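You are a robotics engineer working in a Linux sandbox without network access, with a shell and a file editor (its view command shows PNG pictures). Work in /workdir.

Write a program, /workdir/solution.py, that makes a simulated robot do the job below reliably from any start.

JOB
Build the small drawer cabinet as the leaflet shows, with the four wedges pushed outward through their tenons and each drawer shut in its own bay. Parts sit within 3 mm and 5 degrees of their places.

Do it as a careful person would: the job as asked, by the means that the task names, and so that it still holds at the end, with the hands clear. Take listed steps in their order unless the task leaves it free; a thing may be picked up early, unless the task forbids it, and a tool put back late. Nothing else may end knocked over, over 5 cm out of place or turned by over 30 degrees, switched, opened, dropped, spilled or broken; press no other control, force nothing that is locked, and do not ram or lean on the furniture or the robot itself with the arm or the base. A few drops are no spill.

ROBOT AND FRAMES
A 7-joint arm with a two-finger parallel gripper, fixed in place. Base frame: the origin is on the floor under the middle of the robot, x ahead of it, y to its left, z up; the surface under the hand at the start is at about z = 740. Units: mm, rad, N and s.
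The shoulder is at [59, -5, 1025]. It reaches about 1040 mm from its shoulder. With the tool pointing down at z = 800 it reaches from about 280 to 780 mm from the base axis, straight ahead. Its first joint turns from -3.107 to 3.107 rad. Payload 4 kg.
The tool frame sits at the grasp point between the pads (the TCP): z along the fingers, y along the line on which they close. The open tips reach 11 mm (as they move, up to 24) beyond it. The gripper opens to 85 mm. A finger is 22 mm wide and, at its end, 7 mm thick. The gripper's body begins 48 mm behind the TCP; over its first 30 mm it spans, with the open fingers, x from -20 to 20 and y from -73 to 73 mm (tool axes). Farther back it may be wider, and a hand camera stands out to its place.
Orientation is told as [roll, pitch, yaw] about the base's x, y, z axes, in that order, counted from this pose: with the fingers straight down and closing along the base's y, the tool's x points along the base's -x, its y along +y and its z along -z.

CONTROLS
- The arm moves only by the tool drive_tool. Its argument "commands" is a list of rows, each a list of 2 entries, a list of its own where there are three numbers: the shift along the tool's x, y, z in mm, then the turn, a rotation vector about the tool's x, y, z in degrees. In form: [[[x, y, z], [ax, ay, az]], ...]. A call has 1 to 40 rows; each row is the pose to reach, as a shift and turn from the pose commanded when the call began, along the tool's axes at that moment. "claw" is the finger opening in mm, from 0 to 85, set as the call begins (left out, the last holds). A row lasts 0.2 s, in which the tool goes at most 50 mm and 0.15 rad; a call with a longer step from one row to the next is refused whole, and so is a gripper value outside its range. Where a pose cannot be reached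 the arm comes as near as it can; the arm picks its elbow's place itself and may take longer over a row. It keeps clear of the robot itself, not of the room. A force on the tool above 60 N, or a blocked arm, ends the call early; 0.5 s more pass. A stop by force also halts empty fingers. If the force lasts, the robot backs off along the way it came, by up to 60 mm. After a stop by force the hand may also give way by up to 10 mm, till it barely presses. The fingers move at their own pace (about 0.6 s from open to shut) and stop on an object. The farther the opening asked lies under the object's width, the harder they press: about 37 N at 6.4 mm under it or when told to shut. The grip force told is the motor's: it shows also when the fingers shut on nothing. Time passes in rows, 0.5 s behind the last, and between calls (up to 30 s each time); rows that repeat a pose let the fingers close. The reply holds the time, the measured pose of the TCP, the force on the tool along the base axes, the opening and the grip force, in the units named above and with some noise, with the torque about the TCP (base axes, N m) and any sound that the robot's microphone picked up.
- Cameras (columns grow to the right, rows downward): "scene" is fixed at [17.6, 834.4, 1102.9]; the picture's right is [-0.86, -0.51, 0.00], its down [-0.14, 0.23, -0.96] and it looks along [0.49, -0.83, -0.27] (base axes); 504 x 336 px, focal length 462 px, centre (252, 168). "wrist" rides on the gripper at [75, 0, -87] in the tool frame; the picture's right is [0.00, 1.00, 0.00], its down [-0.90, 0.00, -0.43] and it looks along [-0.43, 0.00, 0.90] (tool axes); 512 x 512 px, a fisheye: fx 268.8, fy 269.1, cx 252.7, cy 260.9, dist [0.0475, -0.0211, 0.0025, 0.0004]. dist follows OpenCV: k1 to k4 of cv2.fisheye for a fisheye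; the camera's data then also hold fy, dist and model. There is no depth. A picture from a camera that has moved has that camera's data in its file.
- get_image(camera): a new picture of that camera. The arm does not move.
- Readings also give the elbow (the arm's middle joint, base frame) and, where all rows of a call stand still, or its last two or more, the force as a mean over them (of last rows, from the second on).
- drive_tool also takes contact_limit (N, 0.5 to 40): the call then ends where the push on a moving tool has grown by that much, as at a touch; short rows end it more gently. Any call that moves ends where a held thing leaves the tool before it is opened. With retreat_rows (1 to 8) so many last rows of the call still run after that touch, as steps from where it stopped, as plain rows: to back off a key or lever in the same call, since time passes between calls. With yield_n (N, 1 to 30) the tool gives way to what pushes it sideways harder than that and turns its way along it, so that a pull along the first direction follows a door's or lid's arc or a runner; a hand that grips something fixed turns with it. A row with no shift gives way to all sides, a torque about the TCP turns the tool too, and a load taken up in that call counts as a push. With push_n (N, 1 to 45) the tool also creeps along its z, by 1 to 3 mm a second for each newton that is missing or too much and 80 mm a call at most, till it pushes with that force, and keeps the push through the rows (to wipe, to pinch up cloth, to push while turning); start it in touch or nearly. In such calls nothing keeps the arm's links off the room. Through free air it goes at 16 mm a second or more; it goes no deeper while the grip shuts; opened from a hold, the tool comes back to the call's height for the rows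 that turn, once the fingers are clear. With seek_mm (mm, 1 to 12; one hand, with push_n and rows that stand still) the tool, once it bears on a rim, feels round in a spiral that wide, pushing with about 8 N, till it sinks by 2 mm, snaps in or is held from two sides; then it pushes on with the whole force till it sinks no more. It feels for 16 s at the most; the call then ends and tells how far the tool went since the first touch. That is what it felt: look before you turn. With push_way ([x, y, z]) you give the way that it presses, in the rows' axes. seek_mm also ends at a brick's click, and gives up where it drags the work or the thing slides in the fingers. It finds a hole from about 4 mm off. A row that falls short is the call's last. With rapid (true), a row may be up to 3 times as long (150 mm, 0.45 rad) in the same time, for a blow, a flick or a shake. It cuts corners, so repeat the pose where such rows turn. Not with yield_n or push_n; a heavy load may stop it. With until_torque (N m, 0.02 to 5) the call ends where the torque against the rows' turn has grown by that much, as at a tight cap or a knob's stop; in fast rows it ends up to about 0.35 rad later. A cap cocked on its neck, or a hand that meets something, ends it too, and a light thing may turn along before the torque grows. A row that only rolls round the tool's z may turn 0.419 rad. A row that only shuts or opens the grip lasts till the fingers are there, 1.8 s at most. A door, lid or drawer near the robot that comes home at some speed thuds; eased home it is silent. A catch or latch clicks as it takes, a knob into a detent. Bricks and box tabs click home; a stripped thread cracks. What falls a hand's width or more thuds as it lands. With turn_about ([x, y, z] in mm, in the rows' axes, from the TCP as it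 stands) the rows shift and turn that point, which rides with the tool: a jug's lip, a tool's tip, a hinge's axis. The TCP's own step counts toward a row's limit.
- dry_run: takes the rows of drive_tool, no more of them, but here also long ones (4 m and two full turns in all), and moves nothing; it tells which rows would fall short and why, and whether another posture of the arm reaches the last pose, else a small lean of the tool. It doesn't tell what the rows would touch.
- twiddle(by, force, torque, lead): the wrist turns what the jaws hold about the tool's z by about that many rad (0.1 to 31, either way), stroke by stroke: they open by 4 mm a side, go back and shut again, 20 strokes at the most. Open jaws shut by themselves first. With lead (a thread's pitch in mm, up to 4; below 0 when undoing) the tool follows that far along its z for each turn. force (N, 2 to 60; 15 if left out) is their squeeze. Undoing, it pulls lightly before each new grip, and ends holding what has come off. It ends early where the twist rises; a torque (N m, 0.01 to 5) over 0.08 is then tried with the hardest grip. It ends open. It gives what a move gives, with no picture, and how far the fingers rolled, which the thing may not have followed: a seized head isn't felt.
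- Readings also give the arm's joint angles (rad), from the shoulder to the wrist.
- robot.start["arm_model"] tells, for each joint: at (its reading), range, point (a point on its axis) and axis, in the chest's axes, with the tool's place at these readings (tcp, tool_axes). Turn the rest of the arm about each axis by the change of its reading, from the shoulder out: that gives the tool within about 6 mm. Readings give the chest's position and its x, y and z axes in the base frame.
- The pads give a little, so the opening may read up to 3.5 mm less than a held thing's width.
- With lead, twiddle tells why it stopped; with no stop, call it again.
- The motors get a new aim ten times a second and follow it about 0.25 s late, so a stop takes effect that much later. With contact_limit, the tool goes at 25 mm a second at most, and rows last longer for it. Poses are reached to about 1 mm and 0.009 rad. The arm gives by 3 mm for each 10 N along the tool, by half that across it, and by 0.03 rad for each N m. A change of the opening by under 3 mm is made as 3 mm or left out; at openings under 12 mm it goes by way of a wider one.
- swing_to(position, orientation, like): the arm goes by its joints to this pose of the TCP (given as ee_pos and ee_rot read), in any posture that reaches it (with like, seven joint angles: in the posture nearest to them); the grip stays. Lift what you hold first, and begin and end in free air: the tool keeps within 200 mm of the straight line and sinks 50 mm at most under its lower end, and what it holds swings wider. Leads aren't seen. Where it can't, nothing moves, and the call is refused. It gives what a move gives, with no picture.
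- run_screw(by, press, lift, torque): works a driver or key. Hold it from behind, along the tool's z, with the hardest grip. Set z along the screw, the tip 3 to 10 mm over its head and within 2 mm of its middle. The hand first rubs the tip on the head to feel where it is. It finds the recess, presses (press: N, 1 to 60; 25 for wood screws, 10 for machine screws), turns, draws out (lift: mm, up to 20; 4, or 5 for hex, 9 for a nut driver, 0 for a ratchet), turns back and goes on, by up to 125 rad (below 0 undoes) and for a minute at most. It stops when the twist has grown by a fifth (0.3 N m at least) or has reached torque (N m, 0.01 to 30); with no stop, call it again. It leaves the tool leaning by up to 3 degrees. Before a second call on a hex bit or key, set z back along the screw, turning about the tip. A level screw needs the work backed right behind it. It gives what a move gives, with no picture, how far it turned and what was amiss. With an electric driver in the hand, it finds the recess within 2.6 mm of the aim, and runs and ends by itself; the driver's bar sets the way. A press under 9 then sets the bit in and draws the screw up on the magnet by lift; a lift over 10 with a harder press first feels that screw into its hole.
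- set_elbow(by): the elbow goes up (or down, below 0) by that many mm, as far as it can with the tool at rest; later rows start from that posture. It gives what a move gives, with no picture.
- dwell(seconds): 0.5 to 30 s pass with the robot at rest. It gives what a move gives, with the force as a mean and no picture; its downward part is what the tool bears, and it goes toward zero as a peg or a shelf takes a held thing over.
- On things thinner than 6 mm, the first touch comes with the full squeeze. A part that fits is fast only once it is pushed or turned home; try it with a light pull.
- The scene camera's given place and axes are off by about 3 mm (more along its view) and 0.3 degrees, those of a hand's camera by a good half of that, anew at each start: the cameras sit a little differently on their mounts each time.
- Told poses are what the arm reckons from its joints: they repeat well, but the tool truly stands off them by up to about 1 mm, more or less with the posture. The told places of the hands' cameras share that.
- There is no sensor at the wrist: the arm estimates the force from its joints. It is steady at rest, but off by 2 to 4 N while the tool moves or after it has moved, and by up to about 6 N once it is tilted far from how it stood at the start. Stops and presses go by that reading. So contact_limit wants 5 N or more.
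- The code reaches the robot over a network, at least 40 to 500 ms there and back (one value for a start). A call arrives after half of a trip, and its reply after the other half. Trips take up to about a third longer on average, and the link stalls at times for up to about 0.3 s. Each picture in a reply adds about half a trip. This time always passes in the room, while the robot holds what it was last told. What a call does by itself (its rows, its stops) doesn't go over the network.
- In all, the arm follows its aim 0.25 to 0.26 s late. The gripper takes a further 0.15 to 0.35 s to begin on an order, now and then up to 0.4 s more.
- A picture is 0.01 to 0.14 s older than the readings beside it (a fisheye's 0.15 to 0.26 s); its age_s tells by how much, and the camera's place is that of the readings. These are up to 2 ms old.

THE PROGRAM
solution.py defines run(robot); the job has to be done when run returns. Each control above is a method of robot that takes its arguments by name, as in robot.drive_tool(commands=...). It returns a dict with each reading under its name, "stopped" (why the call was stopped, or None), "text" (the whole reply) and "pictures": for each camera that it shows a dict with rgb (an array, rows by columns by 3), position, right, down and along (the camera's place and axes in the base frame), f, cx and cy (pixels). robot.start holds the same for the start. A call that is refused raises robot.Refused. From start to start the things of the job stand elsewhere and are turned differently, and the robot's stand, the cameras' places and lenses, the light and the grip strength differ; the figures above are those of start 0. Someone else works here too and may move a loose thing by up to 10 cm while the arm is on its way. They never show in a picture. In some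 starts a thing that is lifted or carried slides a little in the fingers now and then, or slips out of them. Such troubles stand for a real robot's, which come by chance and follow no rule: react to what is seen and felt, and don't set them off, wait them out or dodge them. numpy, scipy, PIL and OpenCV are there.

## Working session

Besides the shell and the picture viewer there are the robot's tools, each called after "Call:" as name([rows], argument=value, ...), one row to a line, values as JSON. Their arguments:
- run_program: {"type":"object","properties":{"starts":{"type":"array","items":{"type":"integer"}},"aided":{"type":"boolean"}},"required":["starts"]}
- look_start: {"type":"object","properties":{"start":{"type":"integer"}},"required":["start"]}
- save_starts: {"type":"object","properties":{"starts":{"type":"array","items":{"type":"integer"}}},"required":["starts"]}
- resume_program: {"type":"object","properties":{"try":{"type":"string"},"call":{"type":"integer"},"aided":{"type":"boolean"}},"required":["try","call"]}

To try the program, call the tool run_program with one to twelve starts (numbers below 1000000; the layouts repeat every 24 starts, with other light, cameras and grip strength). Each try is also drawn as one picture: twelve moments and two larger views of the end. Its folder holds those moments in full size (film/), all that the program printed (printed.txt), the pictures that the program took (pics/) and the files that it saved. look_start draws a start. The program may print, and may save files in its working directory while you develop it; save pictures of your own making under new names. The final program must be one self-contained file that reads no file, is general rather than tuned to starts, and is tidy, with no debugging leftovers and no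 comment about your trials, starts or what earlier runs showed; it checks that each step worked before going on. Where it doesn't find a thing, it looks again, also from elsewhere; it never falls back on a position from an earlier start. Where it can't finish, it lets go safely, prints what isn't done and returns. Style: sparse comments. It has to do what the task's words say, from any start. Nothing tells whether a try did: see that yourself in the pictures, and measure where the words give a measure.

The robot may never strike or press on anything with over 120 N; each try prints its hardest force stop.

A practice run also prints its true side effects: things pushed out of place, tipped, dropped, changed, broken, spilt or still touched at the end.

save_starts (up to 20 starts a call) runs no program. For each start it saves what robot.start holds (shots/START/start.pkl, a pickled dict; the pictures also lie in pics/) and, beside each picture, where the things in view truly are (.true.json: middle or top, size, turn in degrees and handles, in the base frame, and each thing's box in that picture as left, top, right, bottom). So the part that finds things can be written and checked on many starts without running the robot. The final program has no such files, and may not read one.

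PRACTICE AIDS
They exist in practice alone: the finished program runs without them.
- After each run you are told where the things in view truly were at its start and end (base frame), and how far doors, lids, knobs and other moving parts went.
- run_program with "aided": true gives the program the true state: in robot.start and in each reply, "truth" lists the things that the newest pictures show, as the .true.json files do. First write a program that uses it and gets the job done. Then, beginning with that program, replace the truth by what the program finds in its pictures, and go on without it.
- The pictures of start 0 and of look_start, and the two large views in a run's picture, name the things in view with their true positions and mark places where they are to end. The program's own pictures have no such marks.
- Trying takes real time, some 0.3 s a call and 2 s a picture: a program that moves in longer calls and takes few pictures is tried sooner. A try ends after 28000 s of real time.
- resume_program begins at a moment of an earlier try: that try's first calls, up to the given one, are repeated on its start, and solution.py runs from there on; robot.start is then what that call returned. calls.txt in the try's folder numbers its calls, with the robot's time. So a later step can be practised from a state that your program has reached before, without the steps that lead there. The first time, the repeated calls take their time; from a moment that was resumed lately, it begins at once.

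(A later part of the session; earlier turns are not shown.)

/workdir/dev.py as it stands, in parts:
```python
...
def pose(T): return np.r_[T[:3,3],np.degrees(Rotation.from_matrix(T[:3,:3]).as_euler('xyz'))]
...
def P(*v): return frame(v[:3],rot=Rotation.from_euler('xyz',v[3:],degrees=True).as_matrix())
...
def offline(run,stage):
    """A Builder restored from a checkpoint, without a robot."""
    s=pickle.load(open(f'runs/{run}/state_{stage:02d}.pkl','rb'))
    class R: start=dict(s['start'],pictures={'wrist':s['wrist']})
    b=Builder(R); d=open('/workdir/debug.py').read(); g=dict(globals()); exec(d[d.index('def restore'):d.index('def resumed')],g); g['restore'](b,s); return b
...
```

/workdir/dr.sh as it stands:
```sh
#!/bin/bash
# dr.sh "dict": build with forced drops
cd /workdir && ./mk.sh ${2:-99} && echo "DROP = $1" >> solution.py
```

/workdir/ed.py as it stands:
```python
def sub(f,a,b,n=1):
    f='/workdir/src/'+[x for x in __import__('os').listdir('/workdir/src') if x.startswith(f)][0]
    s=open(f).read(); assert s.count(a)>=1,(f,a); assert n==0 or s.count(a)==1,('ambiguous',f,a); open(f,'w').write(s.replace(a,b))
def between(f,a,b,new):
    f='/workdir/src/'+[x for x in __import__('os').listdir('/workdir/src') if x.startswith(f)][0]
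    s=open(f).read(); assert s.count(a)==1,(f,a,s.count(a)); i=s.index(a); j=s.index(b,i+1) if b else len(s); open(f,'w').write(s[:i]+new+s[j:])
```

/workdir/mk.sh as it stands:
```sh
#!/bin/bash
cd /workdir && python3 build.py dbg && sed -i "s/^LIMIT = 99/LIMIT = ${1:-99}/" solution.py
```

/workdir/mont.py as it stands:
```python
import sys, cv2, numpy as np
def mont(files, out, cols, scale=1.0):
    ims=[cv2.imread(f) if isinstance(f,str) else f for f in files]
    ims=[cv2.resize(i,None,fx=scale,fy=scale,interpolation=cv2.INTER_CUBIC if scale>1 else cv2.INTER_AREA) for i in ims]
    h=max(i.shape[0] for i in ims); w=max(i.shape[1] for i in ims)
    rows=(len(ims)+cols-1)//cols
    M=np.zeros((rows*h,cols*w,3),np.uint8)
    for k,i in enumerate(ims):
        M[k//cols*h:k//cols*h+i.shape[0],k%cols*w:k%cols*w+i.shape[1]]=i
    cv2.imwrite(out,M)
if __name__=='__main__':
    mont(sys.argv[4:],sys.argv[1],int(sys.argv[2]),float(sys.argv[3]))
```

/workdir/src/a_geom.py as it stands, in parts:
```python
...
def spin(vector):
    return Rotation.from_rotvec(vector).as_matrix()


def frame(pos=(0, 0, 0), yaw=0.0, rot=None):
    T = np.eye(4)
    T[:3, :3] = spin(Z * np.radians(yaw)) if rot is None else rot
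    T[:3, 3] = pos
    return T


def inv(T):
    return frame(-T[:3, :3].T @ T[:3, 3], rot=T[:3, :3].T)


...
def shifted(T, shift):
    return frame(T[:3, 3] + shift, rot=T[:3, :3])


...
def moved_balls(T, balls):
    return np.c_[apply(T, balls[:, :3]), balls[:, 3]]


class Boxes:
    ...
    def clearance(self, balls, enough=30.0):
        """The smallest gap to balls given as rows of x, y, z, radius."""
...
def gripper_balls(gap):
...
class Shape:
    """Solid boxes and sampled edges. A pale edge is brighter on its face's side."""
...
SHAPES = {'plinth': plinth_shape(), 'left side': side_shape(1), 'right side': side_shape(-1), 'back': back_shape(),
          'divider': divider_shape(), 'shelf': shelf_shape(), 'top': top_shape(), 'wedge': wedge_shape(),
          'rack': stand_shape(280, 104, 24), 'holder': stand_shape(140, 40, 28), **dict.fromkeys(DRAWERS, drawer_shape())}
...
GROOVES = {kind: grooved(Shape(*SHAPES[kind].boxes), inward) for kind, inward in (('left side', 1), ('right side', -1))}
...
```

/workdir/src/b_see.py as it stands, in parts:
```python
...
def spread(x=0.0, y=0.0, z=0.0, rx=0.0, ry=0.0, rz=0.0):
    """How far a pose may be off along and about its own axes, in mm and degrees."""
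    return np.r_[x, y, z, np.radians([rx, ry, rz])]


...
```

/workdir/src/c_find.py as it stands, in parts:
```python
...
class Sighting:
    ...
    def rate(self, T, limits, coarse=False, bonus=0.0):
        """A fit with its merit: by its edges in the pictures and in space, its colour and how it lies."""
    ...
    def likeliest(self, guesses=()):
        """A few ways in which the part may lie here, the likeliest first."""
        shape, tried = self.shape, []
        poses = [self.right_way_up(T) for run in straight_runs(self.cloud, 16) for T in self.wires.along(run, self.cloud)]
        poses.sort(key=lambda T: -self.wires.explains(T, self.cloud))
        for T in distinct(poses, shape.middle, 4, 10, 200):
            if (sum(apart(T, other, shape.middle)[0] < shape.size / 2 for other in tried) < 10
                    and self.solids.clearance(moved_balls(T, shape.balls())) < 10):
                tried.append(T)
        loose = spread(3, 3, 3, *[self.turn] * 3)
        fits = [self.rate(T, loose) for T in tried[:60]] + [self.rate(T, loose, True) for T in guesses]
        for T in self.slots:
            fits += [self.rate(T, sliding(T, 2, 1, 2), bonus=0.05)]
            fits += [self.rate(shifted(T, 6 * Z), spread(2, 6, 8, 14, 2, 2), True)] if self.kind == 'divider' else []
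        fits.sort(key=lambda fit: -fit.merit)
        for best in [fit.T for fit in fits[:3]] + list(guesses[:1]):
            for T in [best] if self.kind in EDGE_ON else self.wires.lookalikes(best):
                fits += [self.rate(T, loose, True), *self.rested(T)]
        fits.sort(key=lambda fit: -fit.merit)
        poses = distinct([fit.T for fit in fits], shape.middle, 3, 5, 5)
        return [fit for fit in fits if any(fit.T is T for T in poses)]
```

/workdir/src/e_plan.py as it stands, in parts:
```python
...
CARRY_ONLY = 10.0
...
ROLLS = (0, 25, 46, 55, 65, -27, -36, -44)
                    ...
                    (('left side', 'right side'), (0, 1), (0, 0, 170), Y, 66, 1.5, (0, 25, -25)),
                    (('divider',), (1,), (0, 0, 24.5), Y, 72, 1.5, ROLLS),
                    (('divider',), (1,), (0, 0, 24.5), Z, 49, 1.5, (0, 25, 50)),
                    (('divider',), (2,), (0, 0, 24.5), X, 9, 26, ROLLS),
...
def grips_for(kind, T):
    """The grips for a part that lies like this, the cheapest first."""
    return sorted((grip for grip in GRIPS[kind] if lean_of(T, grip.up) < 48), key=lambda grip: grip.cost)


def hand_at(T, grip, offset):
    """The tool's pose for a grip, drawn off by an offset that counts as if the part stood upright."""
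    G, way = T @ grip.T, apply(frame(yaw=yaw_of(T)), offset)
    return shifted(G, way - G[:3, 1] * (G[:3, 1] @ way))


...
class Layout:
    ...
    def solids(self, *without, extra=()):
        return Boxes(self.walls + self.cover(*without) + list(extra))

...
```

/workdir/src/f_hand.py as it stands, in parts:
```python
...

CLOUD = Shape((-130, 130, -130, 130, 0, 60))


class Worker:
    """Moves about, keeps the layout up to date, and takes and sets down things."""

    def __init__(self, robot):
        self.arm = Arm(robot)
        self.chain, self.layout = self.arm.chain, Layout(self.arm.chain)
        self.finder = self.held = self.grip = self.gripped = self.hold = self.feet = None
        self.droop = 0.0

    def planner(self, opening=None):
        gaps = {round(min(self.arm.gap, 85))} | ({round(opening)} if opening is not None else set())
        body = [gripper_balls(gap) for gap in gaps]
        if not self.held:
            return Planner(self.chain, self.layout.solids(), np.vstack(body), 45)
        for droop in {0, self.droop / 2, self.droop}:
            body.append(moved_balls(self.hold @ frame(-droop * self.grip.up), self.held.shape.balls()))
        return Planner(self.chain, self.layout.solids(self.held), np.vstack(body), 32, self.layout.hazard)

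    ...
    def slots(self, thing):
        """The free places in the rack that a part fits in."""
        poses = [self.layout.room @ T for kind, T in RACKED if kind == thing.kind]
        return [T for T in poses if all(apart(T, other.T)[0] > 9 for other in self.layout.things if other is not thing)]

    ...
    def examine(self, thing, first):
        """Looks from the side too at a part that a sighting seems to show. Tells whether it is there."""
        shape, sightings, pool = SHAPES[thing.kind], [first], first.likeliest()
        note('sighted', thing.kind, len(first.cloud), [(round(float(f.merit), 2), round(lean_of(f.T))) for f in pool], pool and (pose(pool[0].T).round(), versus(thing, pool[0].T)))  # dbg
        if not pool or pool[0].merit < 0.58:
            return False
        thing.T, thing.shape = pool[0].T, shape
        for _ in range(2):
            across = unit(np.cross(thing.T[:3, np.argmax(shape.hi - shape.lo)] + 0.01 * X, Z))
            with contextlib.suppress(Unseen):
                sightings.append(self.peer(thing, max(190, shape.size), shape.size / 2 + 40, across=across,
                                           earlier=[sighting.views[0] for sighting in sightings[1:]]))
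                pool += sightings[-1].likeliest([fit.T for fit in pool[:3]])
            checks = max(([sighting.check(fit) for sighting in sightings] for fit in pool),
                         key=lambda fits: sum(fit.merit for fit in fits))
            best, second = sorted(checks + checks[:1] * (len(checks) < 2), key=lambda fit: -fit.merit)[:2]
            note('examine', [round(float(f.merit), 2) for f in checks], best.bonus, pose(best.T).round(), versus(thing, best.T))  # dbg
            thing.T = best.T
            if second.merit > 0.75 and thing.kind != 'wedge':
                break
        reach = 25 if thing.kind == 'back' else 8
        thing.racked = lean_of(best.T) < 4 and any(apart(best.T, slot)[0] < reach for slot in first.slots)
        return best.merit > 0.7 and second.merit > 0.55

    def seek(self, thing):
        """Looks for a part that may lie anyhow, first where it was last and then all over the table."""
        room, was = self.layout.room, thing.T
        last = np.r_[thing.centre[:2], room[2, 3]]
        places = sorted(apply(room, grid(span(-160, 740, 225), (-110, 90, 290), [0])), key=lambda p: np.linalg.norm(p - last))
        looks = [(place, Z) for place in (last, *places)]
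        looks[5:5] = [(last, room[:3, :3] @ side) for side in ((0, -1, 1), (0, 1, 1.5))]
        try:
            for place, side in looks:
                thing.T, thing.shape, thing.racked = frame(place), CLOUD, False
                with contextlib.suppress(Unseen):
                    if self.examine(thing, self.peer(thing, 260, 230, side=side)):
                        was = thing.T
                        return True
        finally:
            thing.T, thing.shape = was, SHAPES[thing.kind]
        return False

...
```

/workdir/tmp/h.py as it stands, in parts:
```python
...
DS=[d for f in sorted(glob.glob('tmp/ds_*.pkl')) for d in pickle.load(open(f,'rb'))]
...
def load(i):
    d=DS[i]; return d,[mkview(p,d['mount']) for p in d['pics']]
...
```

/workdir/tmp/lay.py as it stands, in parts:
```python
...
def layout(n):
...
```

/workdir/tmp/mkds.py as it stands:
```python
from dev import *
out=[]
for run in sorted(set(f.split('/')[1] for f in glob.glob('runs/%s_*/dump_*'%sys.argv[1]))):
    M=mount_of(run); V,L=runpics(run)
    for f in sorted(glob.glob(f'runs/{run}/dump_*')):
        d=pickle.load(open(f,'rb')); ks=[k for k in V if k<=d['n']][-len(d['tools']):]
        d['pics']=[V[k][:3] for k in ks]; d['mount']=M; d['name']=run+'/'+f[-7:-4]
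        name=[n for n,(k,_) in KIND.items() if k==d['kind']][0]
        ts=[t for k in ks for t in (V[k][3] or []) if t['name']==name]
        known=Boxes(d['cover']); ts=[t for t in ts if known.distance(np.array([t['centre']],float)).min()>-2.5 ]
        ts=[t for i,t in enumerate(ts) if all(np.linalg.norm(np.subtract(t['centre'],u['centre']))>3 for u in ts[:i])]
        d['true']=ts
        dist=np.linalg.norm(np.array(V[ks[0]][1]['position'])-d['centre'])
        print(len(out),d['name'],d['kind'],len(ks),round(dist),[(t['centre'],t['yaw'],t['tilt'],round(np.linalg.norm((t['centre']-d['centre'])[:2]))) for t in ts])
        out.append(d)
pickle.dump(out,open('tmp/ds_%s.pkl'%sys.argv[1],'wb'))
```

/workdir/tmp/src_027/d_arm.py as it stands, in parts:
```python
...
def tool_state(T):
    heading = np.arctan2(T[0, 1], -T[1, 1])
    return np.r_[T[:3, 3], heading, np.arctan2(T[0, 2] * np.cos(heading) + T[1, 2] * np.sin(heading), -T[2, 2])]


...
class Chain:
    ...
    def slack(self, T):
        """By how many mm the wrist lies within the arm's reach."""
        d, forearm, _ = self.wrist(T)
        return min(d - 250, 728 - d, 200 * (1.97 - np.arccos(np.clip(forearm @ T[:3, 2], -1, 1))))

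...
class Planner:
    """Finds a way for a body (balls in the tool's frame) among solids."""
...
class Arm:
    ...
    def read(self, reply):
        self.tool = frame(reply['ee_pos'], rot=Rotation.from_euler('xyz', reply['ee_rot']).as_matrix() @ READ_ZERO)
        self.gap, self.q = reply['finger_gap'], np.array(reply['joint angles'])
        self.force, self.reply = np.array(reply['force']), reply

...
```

View /workdir/tmp/m.png

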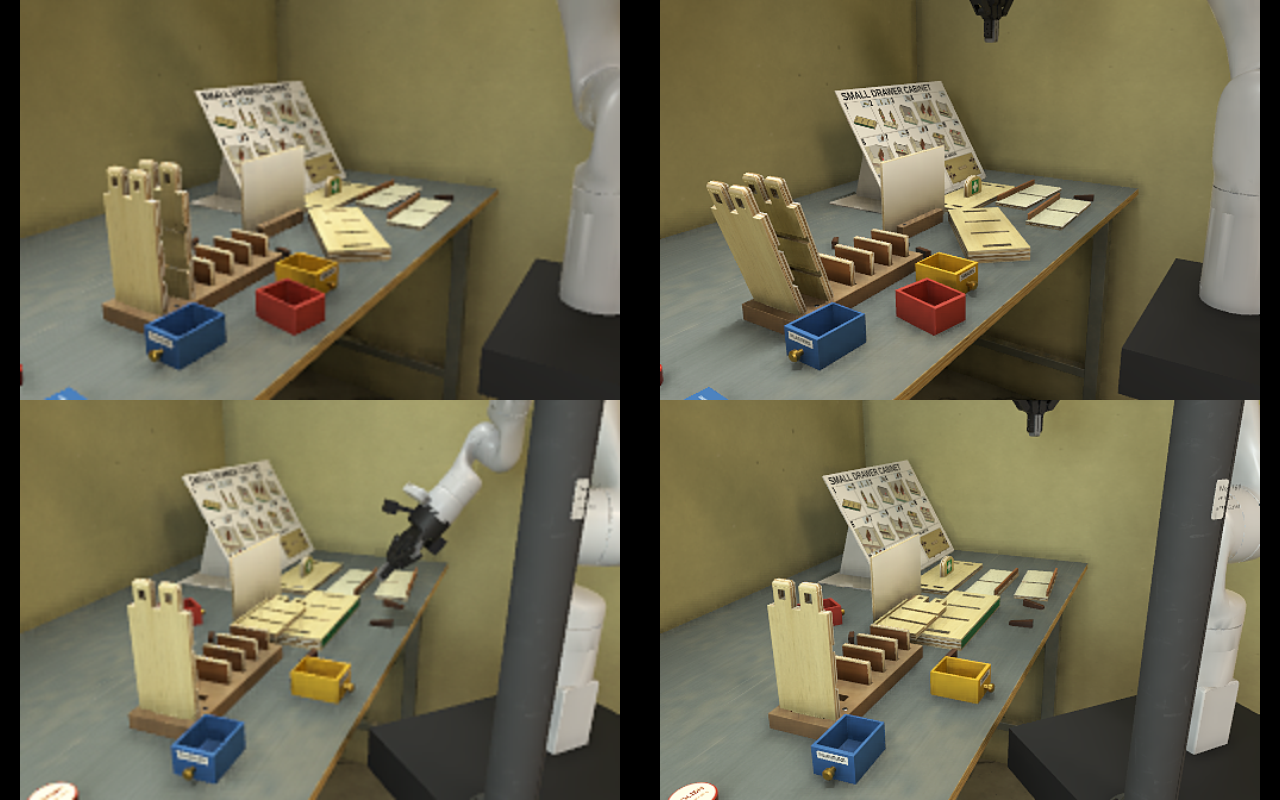

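```bash
cd /workdir && sed -n 1,200p dev.py | grep -n "def " ; sed -n '/^def offline/,/^def /p' dev.py; grep -n "RESTS\b" -A6 src/a_geom.py | head -40; grep -n "RACKED\|STANDS" -A3 src/a_geom.py | head -30; sed -n '/^def side/,/^def /p' src/a_geom.py
```

```text
8:def oldview(f,gap,mount):
11:def draw(v,items,scale=2,crop=None,others=(),gain=1.0):
27:def pose(T): return np.r_[T[:3,3],np.degrees(Rotation.from_matrix(T[:3,:3]).as_euler('xyz'))]
28:def orth(view,o,u,v,ur,vr,S=6,tick=10,gain=1.0):
42:def truth_pose(t):
46:def truths(lists):
54:def survey(run):
57:def shape_of(k): return SHAPES[k]
58:def note(*a): print(*a)
59:def versus(*a): return ''
60:def runviews(run,mount=None):
70:def mount_of(run):
76:def P(*v): return frame(v[:3],rot=Rotation.from_euler('xyz',v[3:],degrees=True).as_matrix())
77:def save(name,ims,cols=2):
81:def offline(run,stage):
85:    b=Builder(R); d=open('/workdir/debug.py').read(); g=dict(globals()); exec(d[d.index('def restore'):d.index('def resumed')],g); g['restore'](b,s); return b
86:def surveyed(run):
97:def runpics(run):
106:def mkview(pic,mount):
def offline(run,stage):
    """A Builder restored from a checkpoint, without a robot."""
    s=pickle.load(open(f'runs/{run}/state_{stage:02d}.pkl','rb'))
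    class R: start=dict(s['start'],pictures={'wrist':s['wrist']})
    b=Builder(R); d=open('/workdir/debug.py').read(); g=dict(globals()); exec(d[d.index('def restore'):d.index('def resumed')],g); g['restore'](b,s); return b
def surveyed(run):
400:RESTS = {kind: rests(kind, *rolls) for kinds, rolls in (
401-    (('plinth', 'shelf', 'top'), [UPRIGHT]), (('left side', 'right side'), ON_SIDE), (('back',), [UPRIGHT]),
402-    (('divider',), [UPRIGHT, (Y, 90), (X, 90)]), (('wedge',), [UPRIGHT, *ON_SIDE, (X, 188.3)]),
403-    (DRAWERS, [UPRIGHT, *ON_SIDE, (X, -90), (X, 180)])) for kind in kinds}
382:STANDS = [('rack', frame()), ('holder', frame((295, 73, 0)))]
383:RACKED = [('left side', frame((-117, 0, 24))), ('right side', frame((-67, 0, 24))), ('back', frame((295, 73, 6))),
384-          *[('divider', frame((x, 0, 10))) for x in (-15, 29, 73, 117)]]
385:SHAPES['kit'] = joined([(SHAPES[kind], T) for kind, T in STANDS + RACKED])
386-FALLEN = {**SHAPES, 'wedge': fallen_wedge_shape(), **dict.fromkeys(DRAWERS, fallen_drawer_shape())}
387-GROOVES = {kind: grooved(Shape(*SHAPES[kind].boxes), inward) for kind, inward in (('left side', 1), ('right side', -1))}
388-FEET = [foot_shape(x) for x in (-103.5, 103.5)]
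def side_shape(inward):
    """The origin lies between the shoulders; the grooved face looks along inward times x."""
    s = Shape((-6, 6, -45, 45, 0, 151.2), (-6, 6, -25, 25, -14, 0),
              (-6, 6, -33, -7, 151.2, 186), (-6, 6, 7, 33, 151.2, 186), step=5)
    half = [(25, -12), (25, 0), (45, 0), (45, 151.2), (33, 151.2), (33, 184), (7, 184), (7, 151.2)]
    s.prism(half + [(-y, z) for y, z in half[::-1]], -6, 6, skip=(5, 9, 15))
    for x, y in grid((-6, 6), (-20, 20)):
        s.face([(x, y - 5.4, 162.2), (x, y + 5.4, 162.2), (x, y + 5.4, 176), (x, y - 5.4, 176)], X * x / 6, hole=True)
    return grooved(s, inward)


def grooved(s, inward):
```

```bash
cd /workdir && sed -n '/^SHAPES/,/^FALLEN/p' src/a_geom.py | head -70; cat tmp/h.py
```

```text
SHAPES = {'plinth': plinth_shape(), 'left side': side_shape(1), 'right side': side_shape(-1), 'back': back_shape(),
          'divider': divider_shape(), 'shelf': shelf_shape(), 'top': top_shape(), 'wedge': wedge_shape(),
          'rack': stand_shape(280, 104, 24), 'holder': stand_shape(140, 40, 28), **dict.fromkeys(DRAWERS, drawer_shape())}
STANDS = [('rack', frame()), ('holder', frame((295, 73, 0)))]
RACKED = [('left side', frame((-117, 0, 24))), ('right side', frame((-67, 0, 24))), ('back', frame((295, 73, 6))),
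          *[('divider', frame((x, 0, 10))) for x in (-15, 29, 73, 117)]]
SHAPES['kit'] = joined([(SHAPES[kind], T) for kind, T in STANDS + RACKED])
FALLEN = {**SHAPES, 'wedge': fallen_wedge_shape(), **dict.fromkeys(DRAWERS, fallen_drawer_shape())}
from dev import *
DS=[d for f in sorted(glob.glob('tmp/ds_*.pkl')) for d in pickle.load(open(f,'rb'))]
for d in DS: d["cover"]=[(T,(*b[:5],28) if tuple(b)==(-70,70,-20,20,0,24) else b) for T,b in d["cover"]]
def load(i):
    d=DS[i]; return d,[mkview(p,d['mount']) for p in d['pics']]
def finder_of(d):
    f=Finder.__new__(Finder); f.table=d['table']; f.depth_doubt=0; return f
def sighting(i,reach=240):
    d,views=load(i); return d,Sighting(finder_of(d),views,d['kind'],d['centre'],d.get('reach',reach),d['cover'],Boxes(d['walls']+d['cover']),d['slots'])
def show(d,views,cloud,reach,items=()):
    v=views[0]; im=draw(v,list(items),2,gain=1.3,others=d['cover'])
    for p,uv in zip(cloud,v.project(cloud)):
        c=cv2.applyColorMap(np.uint8([[np.clip((p[2]-738)*4,0,255)]]),cv2.COLORMAP_JET)[0,0]
        im[min(1023,int(uv[1]*2+1)):int(uv[1]*2+3),int(uv[0]*2+1):int(uv[0]*2+3)]=c
    c=np.clip(v.project(d['centre'])*2,reach,1024-reach).astype(int)
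    im=cv2.resize(im[c[1]-reach:c[1]+reach,c[0]-reach:c[0]+reach],(480,480)); return im
ZC={'plinth':12,'left side':86.5,'right side':86.5,'back':75.5,'divider':24.5,'shelf':11.5,'top':29,'wedge':8}
def err(d,T):
    c=apply(T,(0,-8 if d['kind'] in DRAWERS else 0,ZC.get(d['kind'],20)))
    if not d['true']: return 'c%s t%d'%(c.round(),lean_of(T))
    t=min(d['true'],key=lambda t:np.linalg.norm(c-t['centre'])); e=np.linalg.norm(c-t['centre'])
    return 'far' if e>25 else 'e%.1f y%d t%d/%d'%(e,np.degrees(wrap(np.radians(yaw_of(T)+90*(d['kind']=='wedge')-t['yaw']))),lean_of(T),t['tilt'])
```

```bash
cd /workdir && ./mk.sh && ./r - <<'E'
from dev import *
b=offline('029_start1',0); L=b.layout
t=[t for t in L.things if t.kind=='right side'][0]
t.T=P(480,281,771,89,87,45); t.racked=False
print(pose(inv(L.room)@t.T), pose(inv(L.room)@L.cabinet.T))
S=L.solids(t)
for g in grips_for(t.kind,t.T):
    poses=[hand_at(t.T,g,o) for o in (25*Z,*np.linspace(g.away,0*Z,4))]
    print(np.round(tool_state(t.T@g.T),2), g.cost, 'slack',round(min(L.chain.slack(T) for T in poses)), 'clr', [round(S.clearance(moved_balls(T,gripper_balls(g.opening)),20),1) for T in poses])
E
```

```text
2598 lines
[155.02  13.26  31.    89.    87.    90.16] [312.61 -49.13   0.     0.     0.     0.6 ]
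[607.3  157.   785.65   2.37   0.96] 4.2 slack -10 clr [np.float64(-8.1), np.float64(-7.3), np.float64(-8.0), np.float64(-8.7), np.float64(-9.4)]
[596.19 167.73 785.63  -0.77   0.96] 4.2 slack 192 clr [np.float64(-11.0), np.float64(-10.2), np.float64(-10.9), np.float64(-10.4), np.float64(-9.7)]
[607.84 156.58 784.36   2.37   1.1 ] 4.52 slack -54 clr [np.float64(-8.4), np.float64(-7.7), np.float64(-8.4), np.float64(-9.0), np.float64(-9.3)]
[595.75 168.25 784.34  -0.77   1.1 ] 4.52 slack 166 clr [np.float64(-10.5), np.float64(-10.7), np.float64(-10.6), np.float64(-9.9), np.float64(-9.2)]
[608.22 156.31 782.94   2.37   1.22] 4.8 slack -64 clr [np.float64(-8.8), np.float64(-8.0), np.float64(-8.7), np.float64(-9.4), np.float64(-9.4)]
[595.48 168.62 782.93  -0.77   1.22] 4.8 slack 142 clr [np.float64(-10.1), np.float64(-10.8), np.float64(-10.1), np.float64(-9.4), np.float64(-8.7)]
[601.81 162.43 784.07   2.37  -0.  ] 10.0 slack 168 clr [np.float64(-9.1), np.float64(-8.6), np.float64(-9.2), np.float64(-10.7), np.float64(-10.0)]
[601.81 162.43 784.07  -0.77   0.  ] 10.0 slack 168 clr [np.float64(-9.1), np.float64(-8.6), np.float64(-9.2), np.float64(-10.7), np.float64(-10.0)]
[604.56 159.55 787.08   2.37   0.44] 11.0 slack 93 clr [np.float64(-9.2), np.float64(-7.9), np.float64(-9.0), np.float64(-9.6), np.float64(-8.9)]
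[598.83 165.08 787.07   2.37  -0.44] 11.0 slack 224 clr [np.float64(-9.5), np.float64(-8.9), np.float64(-9.6), np.float64(-10.7), np.float64(-10.6)]
[598.83 165.08 787.07  -0.77   0.44] 11.0 slack 224 clr [np.float64(-9.5), np.float64(-8.9), np.float64(-9.6), np.float64(-10.7), np.float64(-10.6)]
[604.56 159.55 787.08  -0.77  -0.44] 11.0 slack 93 clr [np.float64(-9.2), np.float64(-7.9), np.float64(-9.0), np.float64(-9.6), np.float64(-8.9)]
```

```bash
cd /workdir && cat tmp/t.py; cat two.sh; python3 - <<'E'
from ed import *
sub('c', """            fits += [self.rate(shifted(T, 6 * Z), spread(2, 6, 8, 14, 2, 2), True)] if self.kind == 'divider' else []
""", """            if self.kind == 'divider':
                fits += [self.rate(shifted(T, 6 * Z), spread(2, 6, 8, 14, 2, 2), True)]
            if self.kind in GROOVES:
                fits += [self.rate(T @ frame(rot=spin(Y * lean)), spread(3, 2, 3, 2, 4, 2), True)
                         for lean in np.radians([-20, -13, -6, 6, 13, 20])]
""")
sub('e', """                    (('divider',), (1,), (0, 0, 24.5), Y, 72, 1.5, ROLLS),
""", """                    (('left side', 'right side'), (0, 1), (0, 0, -13), Y, 50, 1.5, (0, 25, -25), CARRY_ONLY + 3),
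                    (('divider',), (1,), (0, 0, 24.5), Y, 72, 1.5, ROLLS),
""")
E
./mk.sh; ./r tmp/mkds.py 029; ./r - <<'E'
exec(open('tmp/h.py').read())
for i,d in enumerate(DS):
    if '029' in str(d.get('run','')) : print(i,d['run'],d['n'],d['kind'],d['true'])
print(len(DS), DS[-1].keys())
E
```

```text
from tmp.h import *
ids=[i for i in range(len(DS)) if not DS[i]['true'] or min(np.linalg.norm((t['centre']-DS[i]['centre'])[:2]) for t in DS[i]['true'])<200] if sys.argv[2]=='all' else list(map(int,sys.argv[2:]))
for i in ids[int(sys.argv[1])::2]:
    t=time.time(); d,S=sighting(i); fits=S.likeliest()
    def s(f): return 'M%.2f s%.2f %s'%(f.merit,f.score,'R'*int(f.bonus>0))+err(d,f.T)
    other=[f for f in fits if not any(np.less(apart(T,fits[0].T,f.shape.middle),(8,30)).all() for T in (S.wires.lookalikes(f.T) if d['kind'] in ('divider','back','top') else [f.T]))]
    print('%02d'%i,d['kind'][:5],'%.0fs'%(time.time()-t),' | '.join(s(f) for f in fits[:1]+other[:1]),flush=True)
#!/bin/bash
export OMP_NUM_THREADS=1 OPENBLAS_NUM_THREADS=1; f=$1; shift
./r $f 0 "$@" > tmp/o0 2>&1 & ./r $f 1 "$@" > tmp/o1 2>&1; wait; cat tmp/o0 tmp/o1 | sort -s -k1,1
2603 lines
0 029_start0/049 wedge 5 262 [([411.0, 39.0, 748.0], 92.0, 0, 4)]
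1 029_start0/059 wedge 5 191 [([411.0, 39.0, 748.0], 92.0, 0, 1)]
2 029_start0/069 wedge 5 191 [([411.0, 39.0, 748.0], 92.0, 0, 1)]
3 029_start0/156 right side 5 261 [([574.0, 332.0, 850.0], -90.0, 0, 0), ([574.0, 343.0, 851.0], -90.0, 7, 11)]
4 029_start0/166 right side 5 262 [([574.0, 360.0, 848.0], -90.0, 18, 112)]
5 029_start0/177 right side 5 221 [([574.0, 360.0, 848.0], -90.0, 18, 61)]
6 029_start0/188 right side 5 221 [([574.0, 360.0, 848.0], -90.0, 18, 61)]
7 029_start1/060 right side 5 261 [([542.0, 222.0, 772.0], 45.0, 90, 112)]
8 029_start1/070 right side 5 220 [([542.0, 222.0, 772.0], 45.0, 90, 1)]
96 dict_keys(['kind', 'T', 'centre', 'room', 'walls', 'cover', 'slots', 'table', 'truth', 'tools', 'n', 'reach', 'pics', 'mount', 'name', 'true'])
```

```bash
cd /workdir && ./r - <<'E'
from dev import *
log=pickle.load(open('runs/029_start0/log.pkl','rb'))
for n in range(138,168):
    name,kw,d=log[n]
    t=[(t['name'][:5],t['centre'],t['tilt']) for t in d.get('truth',[]) if 'side' in t['name']]
    print(n,name,round(d.get('clock',0)),np.round(d.get('ee_pos',[0])),np.round(d.get('ee_rot',[0]),2),d.get('finger_gap'),t)
E
```

```text
138 drive_tool 321 [574. 332. 936.] [ 0.    0.   -1.57] 80.8 [('left ', [574.0, 382.0, 850.0], 0), ('right', [574.0, 332.0, 850.0], 0)]
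139 drive_tool 323 [574. 332. 936.] [ 0.    0.   -1.57] 65.9 [('left ', [574.0, 382.0, 850.0], 0), ('right', [574.0, 332.0, 851.0], 0)]
140 drive_tool 325 [574. 332. 996.] [ 0.    0.   -1.57] 65.9 [('left ', [574.0, 382.0, 850.0], 0), ('right', [574.0, 332.0, 911.0], 0)]
141 drive_tool 327 [ 574.  332. 1000.] [ 0.    0.   -1.57] 65.9 [('left ', [574.0, 382.0, 850.0], 0), ('right', [574.0, 332.0, 914.0], 0)]
142 drive_tool 328 [ 574.  332. 1000.] [ 0.    0.   -1.57] 74.3 [('left ', [574.0, 382.0, 850.0], 0), ('right', [574.0, 331.0, 851.0], 0)]
143 drive_tool 330 [ 574.  332. 1000.] [ 0.    0.   -1.57] 0.0 [('left ', [574.0, 382.0, 850.0], 0), ('right', [574.0, 332.0, 850.0], 0)]
144 drive_tool 333 [ 430.  238. 1190.] [ 0.    0.   -1.57] 0.0 [('left ', [574.0, 382.0, 850.0], 0), ('right', [574.0, 332.0, 850.0], 0)]
145 swing_to 335 [ 430.  239. 1189.] [ 0.    0.   -1.57] 0.0 [('left ', [574.0, 382.0, 850.0], 0), ('right', [574.0, 332.0, 850.0], 0)]
146 drive_tool 338 [577. 286. 943.] [ 0.    0.   -1.52] 0.0 [('left ', [574.0, 382.0, 850.0], 0), ('right', [574.0, 332.0, 850.0], 0)]
147 get_image 0 [0] [0] None [('left ', [574.0, 382.0, 850.0], 0), ('right', [574.0, 332.0, 850.0], 0)]
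148 drive_tool 340 [627. 272. 950.] [ 0.    0.   -1.52] 0.0 [('left ', [574.0, 382.0, 850.0], 0), ('right', [574.0, 332.0, 850.0], 0)]
149 get_image 0 [0] [0] None [('left ', [574.0, 382.0, 850.0], 0), ('right', [574.0, 332.0, 850.0], 0)]
150 drive_tool 342 [561. 241. 964.] [ 0.    0.   -1.52] 0.0 [('left ', [574.0, 382.0, 850.0], 0), ('right', [574.0, 332.0, 850.0], 0)]
151 get_image 0 [0] [0] None [('left ', [574.0, 382.0, 850.0], 0), ('right', [574.0, 332.0, 850.0], 0)]
152 drive_tool 344 [527. 300. 936.] [ 0.   -0.   -1.52] 0.0 [('left ', [574.0, 382.0, 850.0], 0), ('right', [574.0, 332.0, 850.0], 0)]
153 get_image 0 [0] [0] None [('left ', [574.0, 382.0, 850.0], 0), ('right', [574.0, 332.0, 850.0], 0)]
154 drive_tool 346 [592. 330. 922.] [ 0.    0.   -1.52] 0.0 [('left ', [574.0, 382.0, 850.0], 0), ('right', [574.0, 343.0, 851.0], 7)]
155 get_image 0 [0] [0] None [('left ', [574.0, 382.0, 850.0], 0), ('right', [574.0, 343.0, 851.0], 7)]
156 drive_tool 357 [674. 323. 916.] [ 0.    0.35 -1.48] 0.0 [('left ', [574.0, 411.0, 848.0], 18), ('right', [574.0, 360.0, 848.0], 18)]
157 get_image 0 [0] [0] None [('left ', [574.0, 411.0, 848.0], 18), ('right', [574.0, 360.0, 848.0], 18)]
158 drive_tool 359 [724. 310. 918.] [ 0.    0.35 -1.48] 0.0 [('left ', [574.0, 411.0, 848.0], 18), ('right', [574.0, 360.0, 848.0], 18)]
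159 get_image 0 [0] [0] None [('left ', [574.0, 411.0, 848.0], 18), ('right', [574.0, 360.0, 848.0], 18)]
160 drive_tool 361 [660. 273. 921.] [ 0.    0.35 -1.48] 0.0 [('left ', [574.0, 411.0, 848.0], 18), ('right', [574.0, 360.0, 848.0], 18)]
161 get_image 0 [0] [0] None [('left ', [574.0, 411.0, 848.0], 18), ('right', [574.0, 360.0, 848.0], 18)]
162 drive_tool 363 [623. 337. 915.] [ 0.    0.35 -1.48] 0.0 [('left ', [574.0, 411.0, 848.0], 18), ('right', [574.0, 360.0, 848.0], 18)]
163 get_image 0 [0] [0] None [('left ', [574.0, 411.0, 848.0], 18), ('right', [574.0, 360.0, 848.0], 18)]
164 drive_tool 365 [687. 373. 912.] [ 0.    0.35 -1.48] 0.0 [('left ', [574.0, 411.0, 848.0], 18), ('right', [574.0, 360.0, 848.0], 18)]
165 get_image 0 [0] [0] None [('left ', [574.0, 411.0, 848.0], 18), ('right', [574.0, 360.0, 848.0], 18)]
166 drive_tool 379 [452. 401. 947.] [ 0.    0.7  -2.98] 0.0 [('left ', [574.0, 411.0, 848.0], 18), ('right', [574.0, 360.0, 848.0], 18)]
167 get_image 0 [0] [0] None [('left ', [574.0, 411.0, 848.0], 18), ('right', [574.0, 360.0, 848.0], 18)]
```

```bash
cd /workdir && python3 - <<'E'
from ed import *
sub('f', """CLOUD = Shape((-130, 130, -130, 130, 0, 60))


class Worker""", """class Worker""")
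sub('f', """            return Planner(self.chain, self.layout.solids(), np.vstack(body), 45)
""", """            lost = [(T, box) for t in self.layout.things if t.lost for T in self.slots(t) for box in SHAPES[t.kind].boxes]
            return Planner(self.chain, self.layout.solids(extra=lost), np.vstack(body), 45)
""")
sub('f', """        room, was = self.layout.room, thing.T
""", """        room, was = self.layout.room, thing.T
        haze = Shape((-130, 130, -130, 130, 0, max(60, 0.8 * thing.shape.hi[2])))
""")
sub('f', "frame(place), CLOUD, False", "frame(place), haze, False")
sub('f', "pool[0].merit < 0.58", "pool[0].merit < 0.52")
E
grep -n "CLOUD" src/* debug.py dev.py; ./mk.sh; ./two.sh tmp/t.py 90 91 92 93 94 95; ./dr.sh "dict(side=.05,divider=.3,shelf=.3,top=.3,wedge=.25,drawer=.35)"
```

```text
2602 lines
90 right 8s M0.57 s0.52 Re0.5 y0 t0/0 | M0.41 s0.53 e1.0 y-179 t0/0
91 right 10s M0.83 s0.51 far | M0.74 s0.74 e1.4 y0 t17/18
92 right 14s M0.65 s0.55 e3.1 y-1 t17/18 | M0.64 s0.49 far
93 right 13s M0.42 s0.60 e1.7 y0 t17/18 | M0.42 s0.60 e1.6 y179 t17/18
94 right 13s M1.31 s0.69 e1.8 y-7 t89/90 | M1.00 s0.68 e1.8 y170 t89/90
95 right 15s M1.46 s0.78 e2.1 y0 t89/90 | M1.30 s0.79 e2.1 y-177 t90/90
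2602 lines
```

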